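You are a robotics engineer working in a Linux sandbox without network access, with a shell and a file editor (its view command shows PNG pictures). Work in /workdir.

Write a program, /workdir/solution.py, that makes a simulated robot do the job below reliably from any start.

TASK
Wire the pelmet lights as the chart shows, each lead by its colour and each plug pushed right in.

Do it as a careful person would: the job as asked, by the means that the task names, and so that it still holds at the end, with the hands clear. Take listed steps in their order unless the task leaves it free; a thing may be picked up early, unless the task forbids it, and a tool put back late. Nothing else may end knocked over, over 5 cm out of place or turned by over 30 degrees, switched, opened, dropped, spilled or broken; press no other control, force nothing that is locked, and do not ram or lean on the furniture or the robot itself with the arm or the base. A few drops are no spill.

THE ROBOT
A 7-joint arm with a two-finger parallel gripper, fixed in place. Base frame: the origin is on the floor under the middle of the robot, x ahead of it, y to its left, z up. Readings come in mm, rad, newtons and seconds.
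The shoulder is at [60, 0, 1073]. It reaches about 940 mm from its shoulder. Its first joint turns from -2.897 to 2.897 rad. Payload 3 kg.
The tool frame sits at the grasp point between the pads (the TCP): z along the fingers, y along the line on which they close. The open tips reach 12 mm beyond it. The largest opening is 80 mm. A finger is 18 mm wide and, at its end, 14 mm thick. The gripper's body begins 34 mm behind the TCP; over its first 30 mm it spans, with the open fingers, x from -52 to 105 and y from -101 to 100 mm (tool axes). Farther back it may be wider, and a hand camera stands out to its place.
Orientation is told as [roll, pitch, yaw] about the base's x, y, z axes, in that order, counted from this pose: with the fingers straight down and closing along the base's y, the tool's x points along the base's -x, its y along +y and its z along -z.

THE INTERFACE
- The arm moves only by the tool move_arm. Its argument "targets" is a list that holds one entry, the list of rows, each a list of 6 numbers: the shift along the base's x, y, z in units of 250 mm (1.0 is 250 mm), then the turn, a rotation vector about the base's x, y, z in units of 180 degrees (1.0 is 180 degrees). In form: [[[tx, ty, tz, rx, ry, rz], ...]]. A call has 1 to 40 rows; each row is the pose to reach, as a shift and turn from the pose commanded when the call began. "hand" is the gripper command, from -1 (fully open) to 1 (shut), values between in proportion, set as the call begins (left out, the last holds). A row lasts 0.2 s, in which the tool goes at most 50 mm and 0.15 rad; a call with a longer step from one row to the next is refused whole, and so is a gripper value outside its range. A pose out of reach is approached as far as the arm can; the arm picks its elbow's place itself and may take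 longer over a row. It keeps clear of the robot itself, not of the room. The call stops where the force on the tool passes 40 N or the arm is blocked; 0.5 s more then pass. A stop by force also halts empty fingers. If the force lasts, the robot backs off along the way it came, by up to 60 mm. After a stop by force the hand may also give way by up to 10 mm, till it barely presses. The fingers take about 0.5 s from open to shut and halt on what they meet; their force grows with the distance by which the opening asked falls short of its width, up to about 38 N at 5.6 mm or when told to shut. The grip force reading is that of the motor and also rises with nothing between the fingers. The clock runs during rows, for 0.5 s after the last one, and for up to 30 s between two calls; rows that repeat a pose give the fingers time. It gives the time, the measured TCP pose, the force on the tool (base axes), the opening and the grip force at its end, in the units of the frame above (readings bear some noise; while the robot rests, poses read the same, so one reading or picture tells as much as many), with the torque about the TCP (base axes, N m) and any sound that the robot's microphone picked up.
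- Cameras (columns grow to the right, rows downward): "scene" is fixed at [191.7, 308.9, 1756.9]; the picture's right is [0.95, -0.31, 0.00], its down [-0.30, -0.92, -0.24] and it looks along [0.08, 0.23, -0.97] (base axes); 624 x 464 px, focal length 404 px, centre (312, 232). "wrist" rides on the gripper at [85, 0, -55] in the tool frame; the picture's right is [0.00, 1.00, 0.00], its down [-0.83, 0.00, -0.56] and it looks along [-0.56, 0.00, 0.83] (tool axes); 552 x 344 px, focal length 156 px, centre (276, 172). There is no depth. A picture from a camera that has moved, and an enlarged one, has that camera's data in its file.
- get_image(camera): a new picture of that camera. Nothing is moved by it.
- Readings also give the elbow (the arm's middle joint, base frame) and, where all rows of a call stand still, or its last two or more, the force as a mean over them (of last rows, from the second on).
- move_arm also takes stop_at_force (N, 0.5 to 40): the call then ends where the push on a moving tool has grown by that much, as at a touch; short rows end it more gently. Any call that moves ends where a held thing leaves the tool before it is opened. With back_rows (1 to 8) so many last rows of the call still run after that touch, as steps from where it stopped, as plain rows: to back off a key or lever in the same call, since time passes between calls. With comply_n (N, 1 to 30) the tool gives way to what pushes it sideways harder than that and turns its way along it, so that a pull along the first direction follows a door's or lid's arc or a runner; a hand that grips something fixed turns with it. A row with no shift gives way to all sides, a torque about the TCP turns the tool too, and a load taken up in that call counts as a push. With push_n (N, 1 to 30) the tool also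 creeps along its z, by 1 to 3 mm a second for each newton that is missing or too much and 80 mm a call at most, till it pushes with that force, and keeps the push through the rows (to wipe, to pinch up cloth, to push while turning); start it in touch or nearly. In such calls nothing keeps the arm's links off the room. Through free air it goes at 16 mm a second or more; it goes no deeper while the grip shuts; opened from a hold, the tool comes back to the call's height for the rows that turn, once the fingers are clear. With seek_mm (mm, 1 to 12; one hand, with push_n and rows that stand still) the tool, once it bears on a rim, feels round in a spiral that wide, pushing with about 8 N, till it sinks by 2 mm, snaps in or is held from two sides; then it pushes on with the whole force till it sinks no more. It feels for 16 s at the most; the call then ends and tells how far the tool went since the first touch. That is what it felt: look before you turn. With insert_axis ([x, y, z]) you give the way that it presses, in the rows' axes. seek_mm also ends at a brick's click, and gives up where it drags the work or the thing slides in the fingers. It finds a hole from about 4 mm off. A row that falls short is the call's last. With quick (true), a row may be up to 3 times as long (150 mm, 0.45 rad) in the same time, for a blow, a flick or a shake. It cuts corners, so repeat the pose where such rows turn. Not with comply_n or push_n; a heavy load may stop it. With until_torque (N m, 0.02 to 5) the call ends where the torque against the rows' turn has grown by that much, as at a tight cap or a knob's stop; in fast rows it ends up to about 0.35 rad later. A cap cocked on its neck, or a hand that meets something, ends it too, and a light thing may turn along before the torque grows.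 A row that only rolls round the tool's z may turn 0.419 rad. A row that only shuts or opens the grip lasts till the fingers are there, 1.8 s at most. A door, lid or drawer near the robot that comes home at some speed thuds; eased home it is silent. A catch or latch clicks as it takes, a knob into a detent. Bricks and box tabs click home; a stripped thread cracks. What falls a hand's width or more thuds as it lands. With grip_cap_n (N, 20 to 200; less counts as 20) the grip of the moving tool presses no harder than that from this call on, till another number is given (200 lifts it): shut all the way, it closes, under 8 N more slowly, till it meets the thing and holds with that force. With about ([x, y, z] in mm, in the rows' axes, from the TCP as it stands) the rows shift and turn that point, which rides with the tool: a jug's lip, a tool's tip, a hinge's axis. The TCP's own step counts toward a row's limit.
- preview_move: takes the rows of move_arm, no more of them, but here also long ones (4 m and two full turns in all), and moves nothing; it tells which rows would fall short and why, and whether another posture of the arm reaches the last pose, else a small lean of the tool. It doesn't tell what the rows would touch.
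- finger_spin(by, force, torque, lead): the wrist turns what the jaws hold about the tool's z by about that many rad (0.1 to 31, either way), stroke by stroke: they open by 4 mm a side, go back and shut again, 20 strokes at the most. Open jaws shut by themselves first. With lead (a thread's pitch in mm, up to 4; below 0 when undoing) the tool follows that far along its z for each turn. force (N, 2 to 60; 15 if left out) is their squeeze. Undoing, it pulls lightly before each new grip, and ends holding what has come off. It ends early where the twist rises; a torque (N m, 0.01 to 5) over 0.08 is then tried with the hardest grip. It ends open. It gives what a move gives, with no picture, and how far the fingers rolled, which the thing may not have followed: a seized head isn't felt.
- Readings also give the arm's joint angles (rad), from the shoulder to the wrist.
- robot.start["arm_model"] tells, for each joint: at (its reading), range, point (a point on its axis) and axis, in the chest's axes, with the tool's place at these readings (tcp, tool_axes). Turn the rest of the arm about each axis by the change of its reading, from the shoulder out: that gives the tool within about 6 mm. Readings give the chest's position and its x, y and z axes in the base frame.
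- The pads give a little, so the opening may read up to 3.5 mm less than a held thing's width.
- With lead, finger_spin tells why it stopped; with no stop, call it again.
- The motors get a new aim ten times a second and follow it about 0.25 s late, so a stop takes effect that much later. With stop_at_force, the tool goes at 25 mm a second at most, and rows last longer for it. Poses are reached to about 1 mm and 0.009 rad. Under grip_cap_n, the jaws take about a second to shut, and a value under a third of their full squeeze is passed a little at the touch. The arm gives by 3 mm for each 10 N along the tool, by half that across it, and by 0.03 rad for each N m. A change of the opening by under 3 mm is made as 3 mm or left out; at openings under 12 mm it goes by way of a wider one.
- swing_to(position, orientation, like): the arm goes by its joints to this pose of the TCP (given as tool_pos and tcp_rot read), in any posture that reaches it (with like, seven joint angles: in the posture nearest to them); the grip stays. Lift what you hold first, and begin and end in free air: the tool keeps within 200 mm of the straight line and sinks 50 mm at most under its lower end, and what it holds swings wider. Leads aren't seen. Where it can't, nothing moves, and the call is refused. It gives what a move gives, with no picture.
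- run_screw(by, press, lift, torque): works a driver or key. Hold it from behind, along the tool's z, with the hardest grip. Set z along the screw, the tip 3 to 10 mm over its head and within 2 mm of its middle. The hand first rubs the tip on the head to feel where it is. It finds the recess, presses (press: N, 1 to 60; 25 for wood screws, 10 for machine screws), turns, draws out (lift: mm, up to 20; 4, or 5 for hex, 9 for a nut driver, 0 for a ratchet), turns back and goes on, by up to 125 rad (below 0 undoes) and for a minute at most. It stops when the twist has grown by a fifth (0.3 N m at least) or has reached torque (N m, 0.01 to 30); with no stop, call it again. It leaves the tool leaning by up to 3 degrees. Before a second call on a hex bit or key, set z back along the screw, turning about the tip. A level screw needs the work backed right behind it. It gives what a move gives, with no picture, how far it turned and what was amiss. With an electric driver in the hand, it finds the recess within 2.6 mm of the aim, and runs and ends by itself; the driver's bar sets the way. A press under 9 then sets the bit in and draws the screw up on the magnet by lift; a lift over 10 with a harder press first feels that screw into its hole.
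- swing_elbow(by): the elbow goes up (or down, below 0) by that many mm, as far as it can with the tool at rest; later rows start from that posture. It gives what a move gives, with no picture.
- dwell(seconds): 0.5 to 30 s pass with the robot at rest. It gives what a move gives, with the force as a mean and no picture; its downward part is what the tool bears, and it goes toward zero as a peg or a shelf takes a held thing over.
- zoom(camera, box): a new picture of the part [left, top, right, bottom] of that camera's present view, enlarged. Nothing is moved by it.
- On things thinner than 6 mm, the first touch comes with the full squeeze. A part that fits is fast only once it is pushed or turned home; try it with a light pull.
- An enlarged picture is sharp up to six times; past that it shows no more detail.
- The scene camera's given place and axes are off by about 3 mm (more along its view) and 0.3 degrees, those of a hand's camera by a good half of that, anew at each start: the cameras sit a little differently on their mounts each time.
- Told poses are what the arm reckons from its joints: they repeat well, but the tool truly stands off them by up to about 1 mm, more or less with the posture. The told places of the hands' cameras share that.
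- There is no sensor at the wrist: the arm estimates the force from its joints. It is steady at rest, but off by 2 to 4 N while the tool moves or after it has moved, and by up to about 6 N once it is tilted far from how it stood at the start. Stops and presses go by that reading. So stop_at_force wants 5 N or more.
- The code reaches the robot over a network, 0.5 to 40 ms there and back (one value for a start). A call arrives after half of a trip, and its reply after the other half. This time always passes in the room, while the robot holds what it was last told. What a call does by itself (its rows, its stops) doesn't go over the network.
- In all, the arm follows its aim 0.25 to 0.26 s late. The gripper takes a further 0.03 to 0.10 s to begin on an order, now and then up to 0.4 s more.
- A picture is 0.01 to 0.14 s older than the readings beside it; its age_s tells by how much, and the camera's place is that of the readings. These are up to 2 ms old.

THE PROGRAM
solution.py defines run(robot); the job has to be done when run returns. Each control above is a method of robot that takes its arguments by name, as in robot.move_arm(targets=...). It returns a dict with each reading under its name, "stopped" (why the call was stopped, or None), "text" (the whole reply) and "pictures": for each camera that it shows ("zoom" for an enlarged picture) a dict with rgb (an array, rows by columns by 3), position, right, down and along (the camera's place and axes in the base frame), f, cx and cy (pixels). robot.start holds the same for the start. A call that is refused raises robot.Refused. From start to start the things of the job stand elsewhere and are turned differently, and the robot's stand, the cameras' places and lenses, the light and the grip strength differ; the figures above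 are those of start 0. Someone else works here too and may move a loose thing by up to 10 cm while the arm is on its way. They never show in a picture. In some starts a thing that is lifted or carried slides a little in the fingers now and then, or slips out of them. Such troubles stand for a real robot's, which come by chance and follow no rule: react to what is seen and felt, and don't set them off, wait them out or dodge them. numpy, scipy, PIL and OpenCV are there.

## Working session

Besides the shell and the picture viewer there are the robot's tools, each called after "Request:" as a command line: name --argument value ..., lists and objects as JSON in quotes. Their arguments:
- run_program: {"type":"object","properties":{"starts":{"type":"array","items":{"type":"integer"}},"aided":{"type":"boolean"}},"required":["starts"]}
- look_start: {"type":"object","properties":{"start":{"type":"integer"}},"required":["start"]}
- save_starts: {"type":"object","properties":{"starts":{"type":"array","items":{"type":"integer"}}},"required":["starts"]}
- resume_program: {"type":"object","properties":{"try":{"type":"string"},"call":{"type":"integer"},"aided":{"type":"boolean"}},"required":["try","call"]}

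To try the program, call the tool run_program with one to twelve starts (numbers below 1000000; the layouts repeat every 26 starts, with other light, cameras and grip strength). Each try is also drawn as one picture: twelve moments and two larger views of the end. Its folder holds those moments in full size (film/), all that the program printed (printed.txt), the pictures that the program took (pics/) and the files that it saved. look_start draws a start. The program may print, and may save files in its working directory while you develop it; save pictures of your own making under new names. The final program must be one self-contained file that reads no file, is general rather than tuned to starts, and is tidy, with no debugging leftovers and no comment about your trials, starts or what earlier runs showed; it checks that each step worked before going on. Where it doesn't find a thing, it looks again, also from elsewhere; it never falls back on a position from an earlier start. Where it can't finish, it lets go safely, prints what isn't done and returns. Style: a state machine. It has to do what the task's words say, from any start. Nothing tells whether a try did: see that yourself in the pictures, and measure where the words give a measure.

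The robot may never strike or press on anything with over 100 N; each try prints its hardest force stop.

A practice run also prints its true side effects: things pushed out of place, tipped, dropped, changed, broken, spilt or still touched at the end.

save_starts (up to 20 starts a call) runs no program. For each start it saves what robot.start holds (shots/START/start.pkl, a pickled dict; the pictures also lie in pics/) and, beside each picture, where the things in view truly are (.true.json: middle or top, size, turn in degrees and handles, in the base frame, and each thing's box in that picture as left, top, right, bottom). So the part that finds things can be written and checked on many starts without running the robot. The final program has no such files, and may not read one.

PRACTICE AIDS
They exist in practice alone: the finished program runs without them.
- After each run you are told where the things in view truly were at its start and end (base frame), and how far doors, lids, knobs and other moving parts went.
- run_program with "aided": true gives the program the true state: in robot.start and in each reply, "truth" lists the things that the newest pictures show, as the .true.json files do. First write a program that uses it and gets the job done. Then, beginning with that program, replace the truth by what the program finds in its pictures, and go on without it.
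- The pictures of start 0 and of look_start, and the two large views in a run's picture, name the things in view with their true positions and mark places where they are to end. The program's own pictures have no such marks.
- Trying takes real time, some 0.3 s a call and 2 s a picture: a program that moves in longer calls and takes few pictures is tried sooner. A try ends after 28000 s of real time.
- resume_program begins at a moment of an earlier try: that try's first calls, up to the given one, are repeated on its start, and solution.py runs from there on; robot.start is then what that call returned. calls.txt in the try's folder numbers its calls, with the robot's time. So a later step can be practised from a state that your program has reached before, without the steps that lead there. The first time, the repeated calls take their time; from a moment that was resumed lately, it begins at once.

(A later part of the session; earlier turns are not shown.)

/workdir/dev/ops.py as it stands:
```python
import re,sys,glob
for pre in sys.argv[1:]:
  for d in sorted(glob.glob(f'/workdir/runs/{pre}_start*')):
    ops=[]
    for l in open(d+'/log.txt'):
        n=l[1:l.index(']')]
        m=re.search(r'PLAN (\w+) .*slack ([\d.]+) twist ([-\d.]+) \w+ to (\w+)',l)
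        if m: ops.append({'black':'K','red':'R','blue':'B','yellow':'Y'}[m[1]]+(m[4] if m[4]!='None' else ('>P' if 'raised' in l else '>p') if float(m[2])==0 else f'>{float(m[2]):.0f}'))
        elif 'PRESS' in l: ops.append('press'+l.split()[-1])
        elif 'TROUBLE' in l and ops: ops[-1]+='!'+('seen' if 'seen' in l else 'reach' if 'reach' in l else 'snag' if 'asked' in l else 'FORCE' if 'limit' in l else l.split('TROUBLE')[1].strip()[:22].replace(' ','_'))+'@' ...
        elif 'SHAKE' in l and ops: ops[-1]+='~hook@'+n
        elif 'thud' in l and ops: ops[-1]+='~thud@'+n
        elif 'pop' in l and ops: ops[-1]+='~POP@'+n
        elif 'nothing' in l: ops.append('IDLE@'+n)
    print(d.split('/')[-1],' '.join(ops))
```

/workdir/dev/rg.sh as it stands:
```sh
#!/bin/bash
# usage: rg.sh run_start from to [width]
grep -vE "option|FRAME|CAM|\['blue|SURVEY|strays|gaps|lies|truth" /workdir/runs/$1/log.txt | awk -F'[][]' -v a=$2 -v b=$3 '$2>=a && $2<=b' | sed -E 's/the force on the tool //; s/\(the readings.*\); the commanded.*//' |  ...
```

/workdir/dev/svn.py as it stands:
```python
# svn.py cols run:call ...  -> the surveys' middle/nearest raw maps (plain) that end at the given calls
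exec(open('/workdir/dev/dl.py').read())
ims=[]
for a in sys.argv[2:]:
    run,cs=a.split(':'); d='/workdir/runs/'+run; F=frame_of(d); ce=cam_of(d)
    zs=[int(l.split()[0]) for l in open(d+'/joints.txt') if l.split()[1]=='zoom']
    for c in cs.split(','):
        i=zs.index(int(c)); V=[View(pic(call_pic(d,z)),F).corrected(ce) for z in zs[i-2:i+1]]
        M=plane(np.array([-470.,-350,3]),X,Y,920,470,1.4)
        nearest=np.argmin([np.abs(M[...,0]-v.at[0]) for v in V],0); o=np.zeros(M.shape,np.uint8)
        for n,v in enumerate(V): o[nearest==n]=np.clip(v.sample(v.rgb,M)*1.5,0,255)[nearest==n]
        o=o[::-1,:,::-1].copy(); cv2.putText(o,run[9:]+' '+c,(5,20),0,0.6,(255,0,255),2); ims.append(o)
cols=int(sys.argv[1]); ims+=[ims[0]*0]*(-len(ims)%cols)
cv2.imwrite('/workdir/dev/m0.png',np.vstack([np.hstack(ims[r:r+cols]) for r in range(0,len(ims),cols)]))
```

Request:
run_program --starts '[523,809,551,597,604,639,651,687,716,751,773,788]'

```text
start 523: the program ran to its end; ended at 1572 s after 500 calls; force stops 2, the hardest at 42 N; side effects: none; picture: runs/038_start523/film.png
truly, at the start (base frame, mm): black lead middle [580.0, 122.0, 743.0]; black plug middle [585.0, 285.0, 747.0], turned 66.0 degrees; black plug middle [625.0, 262.0, 747.0], turned -14.0 degrees; red lead middle [413.0, 560.0, 743.0]; red plug middle [436.0, 402.0, 747.0], turned -177.0 degrees; red plug middle [480.0, 415.0, 747.0], turned -164.0 degrees; blue lead middle [572.0, 27.0, 743.0]; blue plug middle [533.0, 182.0, 747.0], turned 172.0 degrees; blue plug middle [579.0, 186.0, 747.0], turned -163.0 degrees; yellow lead middle [568.0, 539.0, 743.0]; yellow plug middle [532.0, 383.0, 747.0], turned 173.0 degrees; yellow plug middle [578.0, 380.0, 747.0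], turned 18.0 degrees; wiring chart middle [860.0, 317.0, 1013.0], turned -89.0 degrees
truly, at the end (base frame, mm): black lead middle [530.0, 414.0, 780.0]; black plug middle [669.0, 485.0, 789.0], turned -41.0 degrees; black plug middle [669.0, 394.0, 789.0], turned 62.0 degrees; red lead middle [536.0, 260.0, 765.0]; red plug middle [670.0, 140.0, 790.0], turned -90.0 degrees; red plug middle [669.0, 348.0, 789.0], turned -178.0 degrees; blue lead middle [541.0, 473.0, 761.0]; blue plug middle [670.0, 635.0, 790.0], turned 88.0 degrees; blue plug middle [669.0, 302.0, 789.0], turned -158.0 degrees; yellow lead middle [559.0, 111.0, 758.0]; yellow plug middle [670.0, 15.0, 790.0], turned 90.0 degrees; yellow plug middle [670.0, 256.0, 790.0], turned 90.0 degrees; wiring chart middle [860.0, 317.0, 1013.0], turned -89.0 degrees
Step carry did not work: stopped in row 14: the force on the tool changed by as much as was asked; the commanded pose now lies on the row's line, as far along as the tool got
Step plug_in did not work: the plug sits askew in the fingers
Step take did not work: the yellow lead is not where it was seen
All leads are wired as the chart shows, and each plug is right in.

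start 809: the program ran to its end; ended at 1158 s after 400 calls; force stops 0; side effects: none; picture: runs/038_start809/film.png
truly, at the start (base frame, mm): black lead middle [580.0, 122.0, 743.0]; black plug middle [585.0, 285.0, 747.0], turned 66.0 degrees; black plug middle [625.0, 262.0, 747.0], turned -14.0 degrees; red lead middle [413.0, 560.0, 743.0]; red plug middle [436.0, 402.0, 747.0], turned -177.0 degrees; red plug middle [480.0, 415.0, 747.0], turned -164.0 degrees; blue lead middle [572.0, 28.0, 743.0]; blue plug middle [533.0, 182.0, 747.0], turned 172.0 degrees; blue plug middle [579.0, 187.0, 747.0], turned -163.0 degrees; yellow lead middle [568.0, 539.0, 743.0]; yellow plug middle [532.0, 384.0, 747.0], turned 173.0 degrees; yellow plug middle [578.0, 380.0, 747.0], turned 18.0 degrees; fir board middle [515.0, -195.0, 824.0], turned -90.0 degrees; heart board middle [575.0, -195.0, 824.0], turned -90.0 degrees; heart board middle [515.0, -265.0, 824.0], turned -90.0 degrees; fir board middle [575.0, -265.0, 824.0], turned -90.0 degrees
truly, at the end (base frame, mm): black lead middle [525.0, 429.0, 760.0]; black plug middle [670.0, 485.0, 790.0], turned -41.0 degrees; black plug middle [670.0, 394.0, 790.0], turned 90.0 degrees; red lead middle [565.0, 250.0, 776.0]; red plug middle [670.0, 140.0, 790.0], turned -90.0 degrees; red plug middle [670.0, 348.0, 790.0], turned -90.0 degrees; blue lead middle [547.0, 470.0, 765.0]; blue plug middle [670.0, 635.0, 790.0], turned 89.0 degrees; blue plug middle [669.0, 303.0, 790.0], turned -111.0 degrees; yellow lead middle [544.0, 132.0, 763.0]; yellow plug middle [670.0, 256.0, 790.0], turned 90.0 degrees; yellow plug middle [670.0, 15.0, 790.0], turned -123.0 degrees; wiring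 chart middle [860.0, 317.0, 1013.0], turned -89.0 degrees
Step plug_in did not work: stopped in row 3: the force on the tool changed by as much as was asked; the commanded pose now lies on the row's line, as far along as the tool got
Step carry did not work: stopped in row 8: the force on the tool changed by as much as was asked; the commanded pose now lies on the row's line, as far along as the tool got
All leads are wired as the chart shows, and each plug is right in.

start 551: the program ran to its end; ended at 1175 s after 378 calls; force stops 1, the hardest at 40 N; side effects: none; picture: runs/038_start551/film.png
truly, at the start (base frame, mm): black lead middle [511.0, 555.0, 743.0]; black plug middle [369.0, 482.0, 747.0], turned -44.0 degrees; black plug middle [354.0, 526.0, 747.0], turned 110.0 degrees; red lead middle [110.0, 383.0, 743.0]; red plug middle [268.0, 361.0, 747.0], turned 50.0 degrees; red plug middle [268.0, 407.0, 747.0], turned -131.0 degrees; blue lead middle [578.0, 335.0, 743.0]; blue plug middle [419.0, 338.0, 747.0], turned -108.0 degrees; blue plug middle [426.0, 384.0, 747.0], turned -94.0 degrees; yellow lead middle [30.0, 448.0, 743.0]; yellow plug middle [184.0, 487.0, 747.0], turned -106.0 degrees; yellow plug middle [167.0, 529.0, 747.0], turned 146.0 degrees
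truly, at the end (base frame, mm): black lead middle [238.0, 421.0, 758.0]; black plug middle [165.0, 570.0, 790.0], turned 99.0 degrees; black plug middle [256.0, 570.0, 790.0], turned 80.0 degrees; red lead middle [435.0, 430.0, 762.0]; red plug middle [302.0, 570.0, 790.0], turned 0.0 degrees; red plug middle [510.0, 570.0, 790.0], turned 126.0 degrees; blue lead middle [184.0, 442.0, 756.0]; blue plug middle [15.0, 570.0, 790.0], turned 41.0 degrees; blue plug middle [348.0, 570.0, 790.0], turned -102.0 degrees; yellow lead middle [507.0, 427.0, 758.0]; yellow plug middle [635.0, 570.0, 790.0], turned -46.0 degrees; yellow plug middle [394.0, 570.0, 790.0], turned -91.0 degrees; wiring chart middle [330.0, 756.0, 1013.0], turned 0.0 degrees; heart board middle [845.0, 475.0, 824.0], turned 0.0 degrees; fir board middle [845.0, 415.0, 824.0], turned 0.0 degrees; heart board middle [845.0, 535.0, 824.0], turned 0.0 degrees
Step carry did not work: the arm fell short
All leads are wired as the chart shows, and each plug is right in.

start 597: the program ran to its end; ended at 1676 s after 504 calls; force stops 0; side effects: none; picture: runs/038_start597/film.png
truly, at the start (base frame, mm): black lead middle [525.0, 399.0, 743.0]; black plug middle [365.0, 400.0, 747.0], turned -71.0 degrees; black plug middle [372.0, 446.0, 747.0], turned 83.0 degrees; red lead middle [98.0, 392.0, 743.0]; red plug middle [224.0, 295.0, 747.0], turned 72.0 degrees; red plug middle [247.0, 335.0, 747.0], turned -118.0 degrees; blue lead middle [599.0, 303.0, 743.0]; blue plug middle [440.0, 288.0, 747.0], turned -102.0 degrees; blue plug middle [442.0, 334.0, 747.0], turned -87.0 degrees; yellow lead middle [113.0, 533.0, 743.0]; yellow plug middle [229.0, 424.0, 747.0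], turned -127.0 degrees; yellow plug middle [255.0, 462.0, 747.0], turned 78.0 degrees; wiring chart middle [325.0, 709.0, 1013.0], turned 0.0 degrees
truly, at the end (base frame, mm): black lead middle [220.0, 367.0, 758.0]; black plug middle [165.0, 520.0, 790.0], turned 71.0 degrees; black plug middle [256.0, 520.0, 790.0], turned 99.0 degrees; red lead middle [388.0, 384.0, 778.0]; red plug middle [510.0, 520.0, 790.0], turned 71.0 degrees; red plug middle [302.0, 520.0, 790.0], turned 139.0 degrees; blue lead middle [200.0, 393.0, 767.0]; blue plug middle [15.0, 519.0, 789.0], turned 101.0 degrees; blue plug middle [348.0, 519.0, 790.0], turned 10.0 degrees; yellow lead middle [530.0, 382.0, 762.0]; yellow plug middle [394.0, 520.0, 790.0], turned -43.0 degrees; yellow plug middle [635.0, 520.0, 790.0], turned 108.0 degrees; wiring chart middle [325.0, 709.0, 1013.0], turned 0.0 degrees
Step take did not work: the yellow plug lies out of reach
Step carry did not work: stopped in row 9: the force on the tool changed by as much as was asked; the commanded pose now lies on the row's line, as far along as the tool got
All leads are wired as the chart shows, and each plug is right in.

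start 604: the program ran to its end; ended at 1375 s after 440 calls; force stops 0; side effects: none; picture: runs/038_start604/film.png
truly, at the start (base frame, mm): black lead middle [667.0, 498.0, 744.0]; black plug middle [511.0, 501.0, 747.0], turned -16.0 degrees; black plug middle [512.0, 552.0, 747.0], turned 141.0 degrees; red lead middle [177.0, 388.0, 743.0]; red plug middle [326.0, 332.0, 747.0], turned 89.0 degrees; red plug middle [336.0, 377.0, 747.0], turned -101.0 degrees; blue lead middle [574.0, 483.0, 743.0]; blue plug middle [448.0, 391.0, 747.0], turned 87.0 degrees; blue plug middle [422.0, 430.0, 747.0], turned 128.0 degrees; yellow lead middle [139.0, 492.0, 743.0]; yellow plug middle [298.0, 486.0, 747.0], turned -86.0 degrees; yellow plug middle [293.0, 531.0, 747.0], turned 119.0 degrees
truly, at the end (base frame, mm): black lead middle [246.0, 443.0, 756.0]; black plug middle [215.0, 570.0, 790.0], turned -1.0 degrees; black plug middle [306.0, 570.0, 790.0], turned -58.0 degrees; red lead middle [455.0, 423.0, 758.0]; red plug middle [560.0, 569.0, 790.0], turned -72.0 degrees; red plug middle [352.0, 570.0, 790.0], turned -138.0 degrees; blue lead middle [255.0, 444.0, 762.0]; blue plug middle [65.0, 569.0, 790.0], turned 41.0 degrees; blue plug middle [398.0, 570.0, 790.0], turned 108.0 degrees; yellow lead middle [555.0, 428.0, 758.0]; yellow plug middle [685.0, 570.0, 790.0], turned -179.0 degrees; yellow plug middle [444.0, 569.0, 790.0], turned -49.0 degrees; wiring chart middle [367.0, 757.0, 1013.0], turned 0.0 degrees
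Step take did not work: the blue lead is not where it was seen
All leads are wired as the chart shows, and each plug is right in.

start 639: the program ran to its end; ended at 1318 s after 414 calls; force stops 0; side effects: none; picture: runs/038_start639/film.png
truly, at the start (base frame, mm): black lead middle [655.0, 94.0, 743.0]; black plug middle [549.0, 213.0, 747.0], turned -120.0 degrees; black plug middle [588.0, 238.0, 747.0], turned 35.0 degrees; red lead middle [316.0, 352.0, 743.0]; red plug middle [432.0, 236.0, 747.0], turned 105.0 degrees; red plug middle [453.0, 279.0, 747.0], turned -66.0 degrees; blue lead middle [576.0, 61.0, 743.0]; blue plug middle [448.0, 156.0, 747.0], turned -144.0 degrees; blue plug middle [481.0, 189.0, 747.0], turned -130.0 degrees; yellow lead middle [304.0, 455.0, 743.0]; yellow plug middle [440.0, 388.0, 747.0], turned -33.0 degrees; yellow plug middle [467.0, 422.0, 747.0], turned 167.0 degrees
truly, at the end (base frame, mm): black lead middle [419.0, 312.0, 764.0]; black plug middle [484.0, 463.0, 789.0], turned 33.0 degrees; black plug middle [548.0, 399.0, 790.0], turned 65.0 degrees; red lead middle [549.0, 188.0, 764.0]; red plug middle [728.0, 219.0, 790.0], turned -95.0 degrees; red plug middle [581.0, 366.0, 790.0], turned 166.0 degrees; blue lead middle [422.0, 379.0, 778.0]; blue plug middle [613.0, 334.0, 790.0], turned -95.0 degrees; blue plug middle [378.0, 569.0, 790.0], turned 81.0 degrees; yellow lead middle [613.0, 178.0, 774.0]; yellow plug middle [646.0, 301.0, 790.0], turned -45.0 degrees; yellow plug middle [816.0, 131.0, 790.0], turned 77.0 degrees; wiring chart middle [731.0, 484.0, 1013.0], turned -45.0 degrees; heart board middle [898.0, -84.0, 824.0], turned -45.0 degrees; fir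 board middle [856.0, -127.0, 824.0], turned -45.0 degrees; heart board middle [940.0, -42.0, 824.0], turned -45.0 degrees
Step take did not work: a finger came down on something
All leads are wired as the chart shows, and each plug is right in.

start 651: the program ran to its end; ended at 1119 s after 356 calls; force stops 0; side effects: none; picture: runs/038_start651/film.png
truly, at the start (base frame, mm): black lead middle [691.0, 159.0, 743.0]; black plug middle [548.0, 231.0, 747.0], turned -98.0 degrees; black plug middle [575.0, 268.0, 747.0], turned 57.0 degrees; red lead middle [303.0, 315.0, 743.0]; red plug middle [439.0, 231.0, 747.0], turned 78.0 degrees; red plug middle [457.0, 273.0, 747.0], turned -112.0 degrees; blue lead middle [622.0, 88.0, 743.0]; blue plug middle [480.0, 161.0, 747.0], turned -134.0 degrees; blue plug middle [507.0, 198.0, 747.0], turned -120.0 degrees; yellow lead middle [395.0, 414.0, 743.0]; yellow plug middle [498.0, 292.0, 747.0], turned -134.0 degrees; yellow plug middle [528.0, 327.0, 747.0], turned 71.0 degrees
truly, at the end (base frame, mm): black lead middle [421.0, 312.0, 758.0]; black plug middle [484.0, 463.0, 790.0], turned 63.0 degrees; black plug middle [548.0, 399.0, 790.0], turned 15.0 degrees; red lead middle [550.0, 192.0, 759.0]; red plug middle [728.0, 219.0, 790.0], turned -112.0 degrees; red plug middle [581.0, 366.0, 790.0], turned 61.0 degrees; blue lead middle [413.0, 373.0, 767.0]; blue plug middle [613.0, 334.0, 790.0], turned 115.0 degrees; blue plug middle [378.0, 569.0, 790.0], turned 135.0 degrees; yellow lead middle [628.0, 115.0, 758.0]; yellow plug middle [816.0, 131.0, 790.0], turned -97.0 degrees; yellow plug middle [646.0, 301.0, 790.0], turned -132.0 degrees; wiring chart middle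 [731.0, 484.0, 1013.0], turned -45.0 degrees; heart board middle [898.0, -84.0, 824.0], turned -45.0 degrees; fir board middle [856.0, -127.0, 824.0], turned -45.0 degrees; heart board middle [940.0, -42.0, 824.0], turned -45.0 degrees
Step carry did not work: the arm fell short
All leads are wired as the chart shows, and each plug is right in.

start 687: the program ran to its end; ended at 1198 s after 387 calls; force stops 0; side effects: none; picture: runs/038_start687/film.png
truly, at the start (base frame, mm): black lead middle [43.0, -705.0, 743.0]; black plug middle [175.0, -617.0, 747.0], turned 143.0 degrees; black plug middle [195.0, -658.0, 747.0], turned -63.0 degrees; red lead middle [272.0, -230.0, 742.0]; red plug middle [219.0, -381.0, 747.0], turned 163.0 degrees; red plug middle [264.0, -389.0, 747.0], turned 164.0 degrees; blue lead middle [-83.0, -676.0, 743.0]; blue plug middle [19.0, -554.0, 747.0], turned 123.0 degrees; blue plug middle [50.0, -589.0, 747.0], turned 137.0 degrees; yellow lead middle [337.0, -398.0, 743.0]; yellow plug middle [239.0, -528.0, 747.0], turned 79.0 degrees; yellow plug middle [283.0, -539.0, 747.0], turned 78.0 degrees; wiring chart middle [413.0, -731.0, 1013.0], turned -135.0 degrees
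truly, at the end (base frame, mm): black lead middle [237.0, -426.0, 769.0]; black plug middle [392.0, -484.0, 790.0], turned 94.0 degrees; black plug middle [328.0, -548.0, 790.0], turned -43.0 degrees; red lead middle [112.0, -554.0, 762.0]; red plug middle [148.0, -728.0, 790.0], turned 167.0 degrees; red plug middle [295.0, -581.0, 790.0], turned 173.0 degrees; blue lead middle [278.0, -421.0, 764.0]; blue plug middle [263.0, -614.0, 790.0], turned -168.0 degrees; blue plug middle [498.0, -378.0, 790.0], turned 21.0 degrees; yellow lead middle [55.0, -642.0, 772.0]; yellow plug middle [60.0, -816.0, 790.0], turned 144.0 degrees; yellow plug middle [230.0, -646.0, 790.0], turned 24.0 degrees; wiring chart middle [413.0, -731.0, 1013.0], turned -135.0 degrees; heart board middle [-156.0, -898.0, 824.0], turned -135.0 degrees; fir board middle [-198.0, -856.0, 824.0], turned -135.0 degrees; heart board middle [-113.0, -940.0, 824.0], turned -135.0 degrees
Step carry did not work: stopped in row 11: the force on the tool changed by as much as was asked; the commanded pose now lies on the row's line, as far along as the tool got
All leads are wired as the chart shows, and each plug is right in.

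start 716: the program ran to its end; ended at 3102 s after 975 calls; force stops 4, the hardest at 44 N; side effects: none; picture: runs/038_start716/film.png
truly, at the start (base frame, mm): black lead middle [706.0, 280.0, 743.0]; black plug middle [570.0, 354.0, 747.0], turned -31.0 degrees; black plug middle [593.0, 394.0, 747.0], turned 152.0 degrees; red lead middle [216.0, 499.0, 743.0]; red plug middle [322.0, 380.0, 747.0], turned 61.0 degrees; red plug middle [352.0, 415.0, 747.0], turned -129.0 degrees; blue lead middle [557.0, 310.0, 743.0]; blue plug middle [400.0, 333.0, 747.0], turned -103.0 degrees; blue plug middle [413.0, 377.0, 747.0], turned -80.0 degrees; yellow lead middle [287.0, 656.0, 743.0]; yellow plug middle [400.0, 558.0, 747.0], turned 127.0 degrees; yellow plug middle [435.0, 588.0, 747.0], turned 131.0 degrees
truly, at the end (base frame, mm): black lead middle [353.0, 467.0, 760.0]; black plug middle [478.0, 540.0, 790.0], turned 37.0 degrees; black plug middle [413.0, 604.0, 790.0], turned 41.0 degrees; red lead middle [492.0, 369.0, 764.0]; red plug middle [510.0, 508.0, 790.0], turned 135.0 degrees; red plug middle [657.0, 360.0, 790.0], turned 156.0 degrees; blue lead middle [340.0, 512.0, 768.0]; blue plug middle [543.0, 475.0, 790.0], turned 86.0 degrees; blue plug middle [307.0, 710.0, 791.0], turned 135.0 degrees; yellow lead middle [574.0, 306.0, 788.0]; yellow plug middle [575.0, 442.0, 790.0], turned -165.0 degrees; yellow plug middle [745.0, 272.0, 789.0], turned -83.0 degrees; wiring chart middle [660.0, 625.0, 1013.0], turned -45.0 degrees
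Step take did not work: the fingers shut to 0 mm, which is not what they were to hold
Step carry did not work: stopped in row 11: the force on the tool changed by as much as was asked; the commanded pose now lies on the row's line, as far along as the tool got
Step plug_in did not work: the plug sits askew in the fingers
Step plug_in did not work: the plug does not snap in
Step take did not work: the yellow plug is not where it was seen
Step take did not work: the yellow plug is not where it was seen
Step take did not work: the yellow plug is not where it was seen
Step carry did not work: stopped in row 9: the force on the tool changed by as much as was asked; the commanded pose now lies on the row's line, as far along as the tool got
Step take did not work: the fingers shut to 18 mm, which is not what they were to hold
Step take did not work: the fingers shut to 18 mm, which is not what they were to hold
Step take did not work: the yellow plug lies out of reach
Step take did not work: the fingers shut to 18 mm, which is not what they were to hold
Step take did not work: the fingers shut to 18 mm, which is not what they were to hold
Step carry did not work: stopped in row 9: the force on the tool changed by as much as was asked; the commanded pose now lies on the row's line, as far along as the tool got
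Step carry did not work: stopped in row 13: the force on the tool changed by as much as was asked; the commanded pose now lies on the row's line, as far along as the tool got
All leads are wired as the chart shows, and each plug is right in.

start 751: the program ran to its end; ended at 1294 s after 416 calls; force stops 0; side effects: none; picture: runs/038_start751/film.png
truly, at the start (base frame, mm): black lead middle [749.0, 25.0, 743.0]; black plug middle [693.0, 175.0, 747.0], turned 103.0 degrees; black plug middle [738.0, 184.0, 747.0], turned -40.0 degrees; red lead middle [340.0, 273.0, 743.0]; red plug middle [432.0, 142.0, 747.0], turned 55.0 degrees; red plug middle [465.0, 174.0, 747.0], turned -136.0 degrees; blue lead middle [630.0, -8.0, 743.0]; blue plug middle [494.0, 73.0, 747.0], turned -75.0 degrees; blue plug middle [522.0, 110.0, 747.0], turned 156.0 degrees; yellow lead middle [424.0, 427.0, 743.0]; yellow plug middle [504.0, 289.0, 747.0], turned -144.0 degrees; yellow plug middle [540.0, 318.0, 747.0], turned 61.0 degrees; wiring chart middle [763.0, 386.0, 1013.0], turned -45.0 degrees
truly, at the end (base frame, mm): black lead middle [447.0, 213.0, 759.0]; black plug middle [519.0, 357.0, 790.0], turned 7.0 degrees; black plug middle [584.0, 293.0, 790.0], turned 11.0 degrees; red lead middle [604.0, 72.0, 764.0]; red plug middle [616.0, 260.0, 790.0], turned -45.0 degrees; red plug middle [764.0, 113.0, 790.0], turned 89.0 degrees; blue lead middle [437.0, 255.0, 765.0]; blue plug middle [414.0, 463.0, 790.0], turned -21.0 degrees; blue plug middle [649.0, 228.0, 790.0], turned 134.0 degrees; yellow lead middle [691.0, 23.0, 775.0]; yellow plug middle [852.0, 25.0, 790.0], turned -73.0 degrees; yellow plug middle [681.0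, 195.0, 790.0], turned -139.0 degrees; wiring chart middle [763.0, 386.0, 1013.0], turned -45.0 degrees; heart board middle [933.0, -191.0, 824.0], turned -45.0 degrees; fir board middle [891.0, -233.0, 824.0], turned -45.0 degrees; heart board middle [976.0, -148.0, 824.0], turned -45.0 degrees
Step take did not work: the black plug lies out of reach
All leads are wired as the chart shows, and each plug is right in.

start 773: the program ran to its end; ended at 1602 s after 498 calls; force stops 1, the hardest at 40 N; side effects: none; picture: runs/038_start773/film.png
truly, at the start (base frame, mm): black lead middle [575.0, 449.0, 744.0]; black plug middle [436.0, 535.0, 747.0], turned -18.0 degrees; black plug middle [470.0, 560.0, 747.0], turned -53.0 degrees; red lead middle [122.0, 346.0, 743.0]; red plug middle [281.0, 354.0, 747.0], turned 113.0 degrees; red plug middle [272.0, 399.0, 747.0], turned -77.0 degrees; blue lead middle [577.0, 456.0, 744.0]; blue plug middle [413.0, 440.0, 747.0], turned -7.0 degrees; blue plug middle [427.0, 477.0, 747.0], turned -3.0 degrees; yellow lead middle [166.0, 577.0, 743.0]; yellow plug middle [311.0, 510.0, 747.0], turned -109.0 degrees; yellow plug middle [324.0, 554.0, 747.0], turned 97.0 degrees
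truly, at the end (base frame, mm): black lead middle [312.0, 442.0, 770.0]; black plug middle [215.0, 570.0, 790.0], turned -158.0 degrees; black plug middle [306.0, 570.0, 790.0], turned -1.0 degrees; red lead middle [452.0, 421.0, 762.0]; red plug middle [560.0, 570.0, 790.0], turned -40.0 degrees; red plug middle [352.0, 570.0, 790.0], turned -70.0 degrees; blue lead middle [232.0, 453.0, 764.0]; blue plug middle [398.0, 570.0, 789.0], turned 85.0 degrees; blue plug middle [65.0, 570.0, 790.0], turned 109.0 degrees; yellow lead middle [575.0, 428.0, 773.0]; yellow plug middle [685.0, 570.0, 790.0], turned -175.0 degrees; yellow plug middle [444.0, 570.0, 790.0], turned 144.0 degrees; wiring chart middle [375.0, 759.0, 1013.0], turned 0.0 degrees
Step plug_in did not work: the plug sits askew in the fingers
All leads are wired as the chart shows, and each plug is right in.

start 788: the program ran to its end; ended at 1730 s after 510 calls; force stops 0; side effects: none; picture: runs/038_start788/film.png
truly, at the start (base frame, mm): black lead middle [535.0, 571.0, 743.0]; black plug middle [391.0, 503.0, 747.0], turned -46.0 degrees; black plug middle [378.0, 547.0, 747.0], turned 109.0 degrees; red lead middle [74.0, 322.0, 743.0]; red plug middle [232.0, 360.0, 747.0], turned -159.0 degrees; red plug middle [212.0, 392.0, 747.0], turned 23.0 degrees; blue lead middle [519.0, 283.0, 740.0]; blue plug middle [362.0, 311.0, 747.0], turned 41.0 degrees; blue plug middle [377.0, 354.0, 747.0], turned 70.0 degrees; yellow lead middle [113.0, 391.0, 744.0]; yellow plug middle [246.0, 481.0, 747.0], turned 0.0 degrees; yellow plug middle [215.0, 507.0, 747.0], turned -68.0 degrees; wiring chart middle [325.0, 759.0, 1013.0], turned 0.0 degrees
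truly, at the end (base frame, mm): black lead middle [221.0, 419.0, 756.0]; black plug middle [165.0, 570.0, 790.0], turned 92.0 degrees; black plug middle [256.0, 570.0, 790.0], turned 109.0 degrees; red lead middle [396.0, 425.0, 756.0]; red plug middle [510.0, 570.0, 790.0], turned -80.0 degrees; red plug middle [302.0, 570.0, 790.0], turned -88.0 degrees; blue lead middle [207.0, 454.0, 776.0]; blue plug middle [348.0, 570.0, 790.0], turned -15.0 degrees; blue plug middle [15.0, 570.0, 790.0], turned 145.0 degrees; yellow lead middle [515.0, 436.0, 756.0]; yellow plug middle [635.0, 570.0, 790.0], turned -67.0 degrees; yellow plug middle [394.0, 570.0, 790.0], turned -52.0 degrees; wiring chart middle [325.0, 759.0, 1013.0], turned 0.0 degrees
Step take did not work: the arm fell short
Step take did not work: the yellow plug lies out of reach
All leads are wired as the chart shows, and each plug is right in.
```

```bash
cd /workdir && python3 dev/ops.py 038; grep -H "limit\|thud" runs/038_start*/log.txt | sed 's#runs/038_##; s#/log.txt##' | cut -c1-150
```

```text
038_start523 K1 K2 B0 B4 Y>P!snag@165 Y>p R>54 R6 R>P R3!the_plug_sits_askew_in@329 R3 Y7 press7 Y>66!seen@435 Y>P Y5
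038_start551 K>p Y7 Y>66 Y5 B0 B>42 B4 K1 R>p!the_arm_fell_short@265 K2 R6 R3
038_start597 Y>p K1 K>P K2 Y>P!reach@127 Y>102~hook@163 R>P B0 B>90~hook@253 B4 R>P!snag@302 R>P R6 R3 Y7 Y>66 Y5
038_start604 K>66 Y7 Y>66~thud@104 Y>66 Y5 R>P R6 R3 K1 K>P K2 B0 B>54!seen@372~thud@378 B>54 B4
038_start639 K1 K>P K2 Y>54 Y7 Y>114~hook@188~thud@196~hook@197 Y>p!a_finger_came_down_on_@213 Y>198~hook@241 Y5 B4 B0 R6 R3
038_start651 K1 K2 Y7 Y>P Y5 B4 B>P B0 R6!the_arm_fell_short@277 R6 R3
038_start687 Y7 Y5 K>P!snag@95 K>300~hook@131 B0 B>60 B>p B4 R6 R3 K1 K2
038_start716 Y>150~hook@45 K>P K2 K>126~hook@123 K1 R>84~hook@181 R6 R3 Y7 Y>30 Y>P Y>42!the_fingers_shut_to_0_@346 Y>114!snag@369 Y5!the_plug_sits_askew_in@398 Y>P Y5!the_plug_does_not_snap@479 Y>P Y>30~thud@530 Y5!seen@538 B4 B0 Y5!seen@621 Y5!seen@638 Y>42!snag@661~POP@666 Y7 Y>P Y5!the_fingers_shut_to_18@743 Y>P Y5!the_fingers_shut_to_18@785 Y>P!reach@802 Y>36 Y5!the_fingers_shut_to_18@846 Y5!the_fingers_shut_to_18@866 Y>114!snag@889 Y>198!snag@914 Y>P Y5
038_start751 K>66 Y>42 K1 K>P!reach@98 K>42 K2 B0 B4 Y7 Y5 R>138~hook@320 R6 R>P R3
038_start773 Y>p K>96~hook@62 Y7 Y5 B>42 K>42 R>42 R6 R3!the_plug_sits_askew_in@280 R3 K1 K>P K2 B0 B>P B4
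038_start788 K>p K1 K2 Y>66 R>P R6 R3 Y7 Y5!the_arm_fell_short@266 Y>66 Y>p!reach@304 Y>72~hook@332 Y5 B>P B0 B>54 B>p B4
038_start809 K1 K2 B0 B4 R6!snag@200 Y>P~thud@224!snag@225 R6 R3 Y>66 Y7 Y5
start523:[416]    < stopped in row 21: the force on the tool passed its limit at 40 N (the [] [-5.7, 0.9, 3.7]
start523:[420]    < stopped in row 22: the force on the tool passed its limit at 42 N (the [] [-5.3, 0.3, 3.7]
start551:[322]    < stopped in row 2: the force on the tool passed its limit at 40 N (the  [] [-0.3, 0.1, -1.1]
start604:[104]    <  ['heard: thud'] [-2.7, -1.5, 3.5]
start604:[378]    <  ['heard: thud'] [-2.5, 0.5, 2.4]
start639:[196]    <  ['heard: thud'] [-0.5, 0.5, 1.5]
start716:[451]    < stopped in row 22: the force on the tool passed its limit at 40 N (the [] [-5.0, -4.0, 2.0]
start716:[460]    < stopped in row 21: the force on the tool passed its limit at 41 N (the [] [-4.3, -4.6, 1.8]
start716:[469]    < stopped in row 21: the force on the tool passed its limit at 41 N (the [] [-2.9, -3.9, 1.5]
start716:[478]    < stopped in row 21: the force on the tool passed its limit at 44 N (the [] [-3.6, -4.2, 0.4]
start716:[530]    <  ['heard: thud'] [0.0, -2.6, 0.2]
start773:[201]    < stopped in row 12: the force on the tool passed its limit at 40 N (the [] [-0.7, -0.9, 0.9]
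start809:[224]    < stopped in row 8: the force on the tool changed by as much as was aske ['heard: thud'] [4.3, -6.1, -3.6]
```

View /workdir/runs/038_start716/film.png

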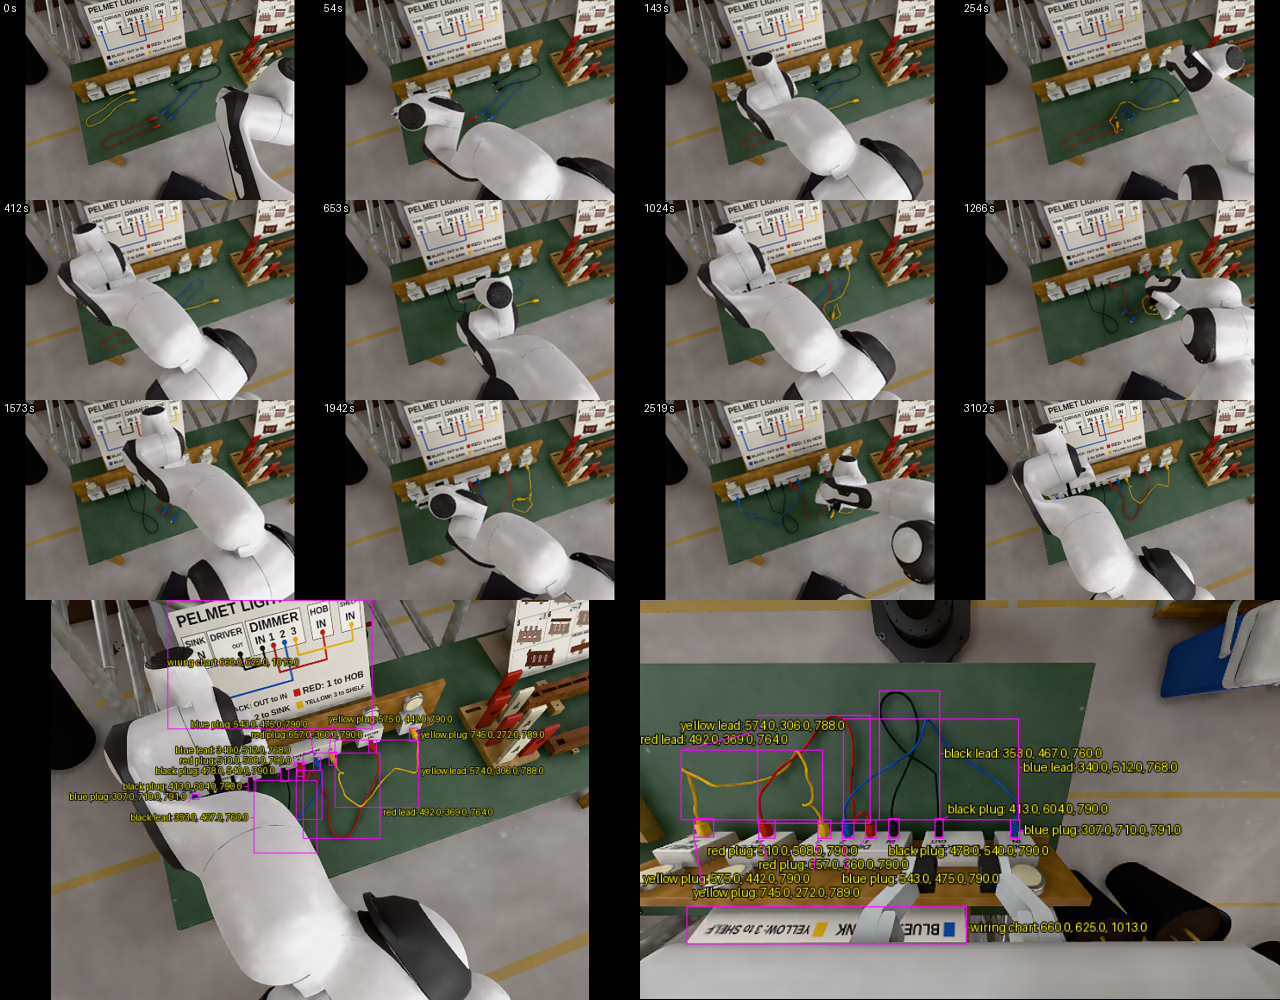

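```bash
cd /workdir && dev/rg.sh 038_start523 400 430 130; echo; dev/rg.sh 038_start551 316 326 130; echo; dev/rg.sh 038_start773 196 204 130; echo; dev/rg.sh 038_start716 430 480 130; echo; dev/rg.sh 038_start716 525 670 120
```

```text
[400]    < stopped in row 25: changed by as much as was ask ['heard: snap'] [-3.0, 0.6, 3.2]
[400] pressed 30 True [-0.1, 16.5, -0.1] 28.59
[409] PRESS 7
[413] shut 13.30 -0.63
[414] pressed 22 False [-1.0, 9.1, -0.7] 24.52
[415] pressed 30 False [-1.0, 9.3, -0.8] 23.95
[416]    < stopped in row 21: passed its limit at 40 N (the [] [-5.7, 0.9, 3.7]
[416] pressed 36 False [-1.2, 9.6, -0.9] 23.61
[418] pressed 22 False [-1.2, 9.7, -0.9] 23.32
[419] pressed 30 False [-1.3, 9.7, -0.9] 23.21
[420]    < stopped in row 22: passed its limit at 42 N (the [] [-5.3, 0.3, 3.7]
[420] pressed 36 False [-1.2, 9.8, -1.3] 22.69
[429] spot [40.0, -170.0, 7.0] 195.00 hang 66.00 shift False
[429] PLAN yellow (-29.6,-180.4,12.0 h-166 l0 r0) slack 66.00 twist 0.00 False to None 

[317] hover red(-279.2,-263.3,7.0 h169 p0.0) 0.91 1.95
[319] hover red(-279.0,-263.5,7.0 h169 p0.0) 0.90 0.49
[322]    < stopped in row 2: passed its limit at 40 N (the  [] [-0.3, 0.1, -1.1]
[322] shut 13.30 0.51

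[199] cable off by [-0.4, 1.4, 4.4] 2
[201]    < stopped in row 12: passed its limit at 40 N (the [] [-0.7, -0.9, 0.9]
[202] shut 2.40 -1.54

[432] PLAN yellow (112.5,-244.6,13.6 h-162 l25 r0) slack 0.00 twist 0.00 False to 5 
[435] hover yellow(107.2,-246.7,13.0 h-160 p-30.0) 0.81 0.00
[437] hover yellow(107.2,-246.3,12.8 h-159 p-29.0) 0.78 0.29
[440] shut 12.90 -0.77
[447] held (5.0,0.3,-8.8 h0 p15.0) tip [28.2, 0.3, -2.5] hole [0.1, 0.0, 0.2]
[449] pressed 22 False [-0.1, 2.9, -1.4] 12.72
[450] pressed 30 False [-0.1, 5.0, -2.4] 11.92
[451]    < stopped in row 22: passed its limit at 40 N (the [] [-5.0, -4.0, 2.0]
[451] pressed 36 False [-0.0, 7.1, -2.4] 11.80
[456] held (5.0,0.3,-6.0 h0 p-6.5) tip [28.8, 0.3, -8.8] hole [0.2, 0.0, 0.2]
[458] pressed 22 False [0.4, 5.3, -1.4] 28.42
[459] pressed 30 False [1.0, 5.4, -1.3] 28.30
[460]    < stopped in row 21: passed its limit at 41 N (the [] [-4.3, -4.6, 1.8]
[460] pressed 36 False [0.9, 5.7, -2.4] 27.67
[465] held (5.0,0.2,-6.3 h0 p-5.2) tip [28.9, 0.2, -8.5] hole [0.1, 0.0, 0.2]
[467] pressed 22 False [0.1, 5.8, 1.5] 30.02
[468] pressed 30 False [0.4, 5.8, 1.2] 29.79
[469]    < stopped in row 21: passed its limit at 41 N (the [] [-2.9, -3.9, 1.5]
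[469] pressed 36 False [0.8, 5.8, -0.3] 29.39
[474] held (5.0,0.3,-6.2 h0 p-4.7) tip [28.9, 0.3, -8.2] hole [0.2, 0.0, 0.5]
[476] pressed 22 False [-0.2, 6.1, -1.8] 32.72
[477] pressed 30 False [0.9, 6.1, -1.3] 32.37
[478]    < stopped in row 21: passed its limit at 44 N (the [] [-3.6, -4.2, 0.4]
[478] pressed 36 False [0.9, 6.1, -2.7] 31.91
[479] TROUBLE the plug does not snap in

[530]    <  ['heard: thud'] [0.0, -2.6, 0.2]
[535] PLAN yellow (266.8,-135.9,13.6 h-136 l25 r0) slack 0.00 twist 0.00 False to 5 
[538] hover yellow(245.9,-146.7,11.0 h-142 p-20.0) 0.43 0.00
[538] TROUBLE the yellow plug is not where it was seen
[550] spot [-340.0, -215.0, 7.0] 0.67 True
[550] PLAN blue (34.8,-225.9,13.6 h-144 l25 r0) slack 0.00 twist 0.00 False to 4 
[553] hover blue(30.0,-228.4,7.0 h-145 p0.0) 0.92 1.97
[555] hover blue(30.2,-228.6,7.0 h-144 p0.0) 0.93 0.62
[558] shut 13.20 -0.05
[564] SWING (-187.9,-193.3,638.0 h90 l62 r0) [0.194, -0.752, 0.801, 2.192, 0.442, 0.454, 0.084] [1.1, -0.5, 0.1, 2.2, -0
[576] held (5.0,0.3,-6.6 h0 p0.5) tip [29.0, 0.3, -6.4] hole [-0.0, 0.0, 0.3]
[578]    < stopped in row 19: changed by as much as was ask ['heard: snap'] [0.3, -3.6, 0.2]
[578] pressed 22 True [0.0, 11.7, -0.5] 24.06
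[579] pressed 30 True [0.0, 11.8, -0.5] 24.01
[588] PLAN blue (-274.8,-260.8,13.6 h-171 l25 r0) slack 0.00 twist 0.00 False to 0 
[591] hover blue(-279.8,-261.2,7.0 h-169 p0.0) 0.94 1.99
[593] hover blue(-280.1,-261.2,7.0 h-169 p0.0) 0.91 0.61
[596] shut 13.20 0.85
[599] SWING (-162.5,-130.0,260.0 h90 l33 r0) [-0.115, 0.209, 1.18, 2.304, -1.087, 0.349, 1.182] [1.1, 0.1, -0.0, 2.4, -0
[606] held (5.0,0.3,-8.1 h0 p1.0) tip [29.0, 0.3, -7.7] hole [0.1, 0.0, 0.3]
[608]    < stopped in row 20: changed by as much as was ask ['heard: snap'] [-0.1, -2.0, 0.1]
[608] pressed 22 True [0.2, 12.4, -0.5] 23.49
[609] pressed 30 True [0.1, 12.4, -0.6] 23.49
[618] PLAN yellow (265.1,-180.1,13.6 h-162 l25 r0) slack 0.00 twist -33.00 False to 5 
[621] hover yellow(254.0,-180.2,15.0 h-154 p-40.0) 0.43 0.00
[621] TROUBLE the yellow plug is not where it was seen
[633] PLAN yellow (208.7,-169.3,13.6 h163 l25 r0) slack 0.00 twist 0.00 False to 5 
[636] hover yellow(197.9,-167.1,7.0 h171 p0.0) 0.60 0.24
[638] hover yellow(201.6,-168.8,10.0 h171 p0.0) 0.39 0.00
[638] TROUBLE the yellow plug is not where it was seen
[650] spot [80.0, -130.0, 7.0] 180.00 hang 42.00 shift False
[650] PLAN yellow (284.9,-148.1,12.0 h-113 l0 r0) slack 42.00 twist 0.00 False to None 
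[656] cable off by [-6.3, 2.6, 29.0] 2
[659] shut 2.10 0.80
[666]    <  ['heard: pop'] [1.0, -1.4, 0.9]
```

```bash
cd /workdir && dev/rg.sh 038_start716 730 975 110; S=$(grep SURVEY runs/038_start716/log.txt | awk -F'[][]' '{print $2}' | tr '\n' ' '); echo $S; python3 dev/svn.py 3 038_start716:$(grep SURVEY runs/038_start716/log.txt | awk -F'[][]' '$2>270{print $2}' | sed -n '1p;3p;5p;7p;9p;12p;14p;16p;18p;20p;23p;25p' | paste -sd,)
```

```text
[735] PLAN yellow (103.3,-114.4,13.6 h177 l25 r0) slack 0.00 twist 0.00 False to 5 
[738] hover yellow(95.3,-114.4,9.0 h-168 p-10.0) 0.76 0.44
[740] hover yellow(96.1,-113.8,11.2 h-178 p-5.8) 0.61 0.41
[743] shut 18.30 0.02
[743] TROUBLE the fingers shut to 18 mm, which is not what they were to hold
[755] spot [120.0, -250.0, 7.0] 210.00 hang 0.00 shift False
[755] PLAN yellow (97.7,-115.0,16.5 h-0 l0 r0) slack 0.00 twist 0.00 True to None raised
[758] hover yellow(98.1,-112.8,7.0 h-177 p0.0) 0.60 2.88
[760] hover yellow(93.6,-113.2,15.2 h-176 p26.0) 0.69 0.50
[763] shut 18.30 0.39
[777] PLAN yellow (135.4,-235.2,13.6 h-119 l25 r0) slack 0.00 twist 0.00 False to 5 
[780] hover yellow(130.8,-243.6,7.0 h-141 p0.0) 0.69 1.61
[782] hover yellow(134.2,-238.6,9.9 h-134 p-2.2) 0.75 0.00
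[785] shut 18.30 0.46
[785] TROUBLE the fingers shut to 18 mm, which is not what they were to hold
[797] spot [80.0, -130.0, 7.0] 180.00 hang 0.00 shift False
[797] PLAN yellow (134.1,-237.0,16.5 h-133 l0 r0) slack 0.00 twist 0.00 False to None raised
[800] hover yellow(134.6,-240.4,15.0 h-129 p-40.0) 0.73 0.00
[802] hover yellow(135.9,-238.5,19.5 h-128 p-47.4) 0.75 1.25
[814] spot [80.0, -130.0, 7.0] 180.00 hang 36.00 shift False
[814] PLAN yellow (158.3,-212.7,12.0 h-155 l0 r0) slack 36.00 twist 0.00 False to None 
[820] cable off by [-0.1, 0.3, 9.4] 1
[823] shut 2.40 -1.65
[838] PLAN yellow (95.3,-133.0,13.6 h168 l25 r0) slack 0.00 twist -12.00 False to 5 
[841] hover yellow(84.9,-131.9,7.0 h-170 p0.0) 0.88 1.76
[843] hover yellow(86.2,-132.2,8.5 h-167 p7.4) 0.84 0.88
[846] shut 18.30 -0.24
[846] TROUBLE the fingers shut to 18 mm, which is not what they were to hold
[858] PLAN yellow (95.7,-135.1,13.6 h149 l25 r0) slack 0.00 twist -24.00 False to 5 
[861] hover yellow(86.6,-130.7,7.0 h-162 p0.0) 0.68 1.88
[863] hover yellow(85.2,-132.1,7.0 h-170 p0.0) 0.62 0.00
[866] shut 18.30 0.05
[866] TROUBLE the fingers shut to 18 mm, which is not what they were to hold
[878] spot [220.0, -210.0, 7.0] 225.00 hang 114.00 shift False
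[878] PLAN yellow (207.6,-147.6,12.0 h156 l0 r0) slack 114.00 twist 0.00 False to None 
[884] cable off by [-0.2, -0.4, 23.7] 2
[887] shut 2.10 -0.55
[903] spot [280.0, -210.0, 7.0] 15.00 hang 198.00 shift False
[903] PLAN yellow (238.4,-149.8,12.0 h-146 l0 r0) slack 198.00 twist 0.00 False to None 
[909] cable off by [-0.3, 0.5, 43.6] 1
[912] shut 2.70 -0.30
[928] spot [180.0, -210.0, 7.0] 210.00 hang 0.00 shift False
[928] PLAN yellow (120.9,-93.9,19.2 h72 l25 r0) slack 0.00 twist 35.00 True to None raised
[931] hover yellow(123.7,-88.4,9.0 h-146 p-10.0) 0.86 2.88
[933] hover yellow(125.3,-88.1,9.8 h-148 p-13.8) 0.89 2.72
[936] shut 13.20 -0.01
[948] PLAN yellow (189.7,-202.9,13.6 h-159 l25 r0) slack 0.00 twist -12.00 False to 5 
[951] hover yellow(185.6,-203.4,7.0 h-146 p0.0) 0.84 2.08
[953] hover yellow(185.8,-203.5,7.0 h-146 p0.0) 0.80 0.62
[956] shut 13.20 0.35
[963] held (5.0,0.4,-6.9 h0 p0.0) tip [29.0, 0.4, -6.9] hole [-0.1, 0.0, 0.4]
[965]    < stopped in row 19: changed by as much as was ask ['heard: snap'] [0.0, -0.5, 2.3]
[965] pressed 22 True [0.2, 11.4, -0.3] 25.38
[966] pressed 30 True [0.2, 11.4, -0.3] 24.98
22 54 73 107 132 160 189 223 255 291 314 337 358 383 412 432 494 514 535 550 588 618 633 650 675 713 735 755 777 797 814 838 858 878 903 928 948 975
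```

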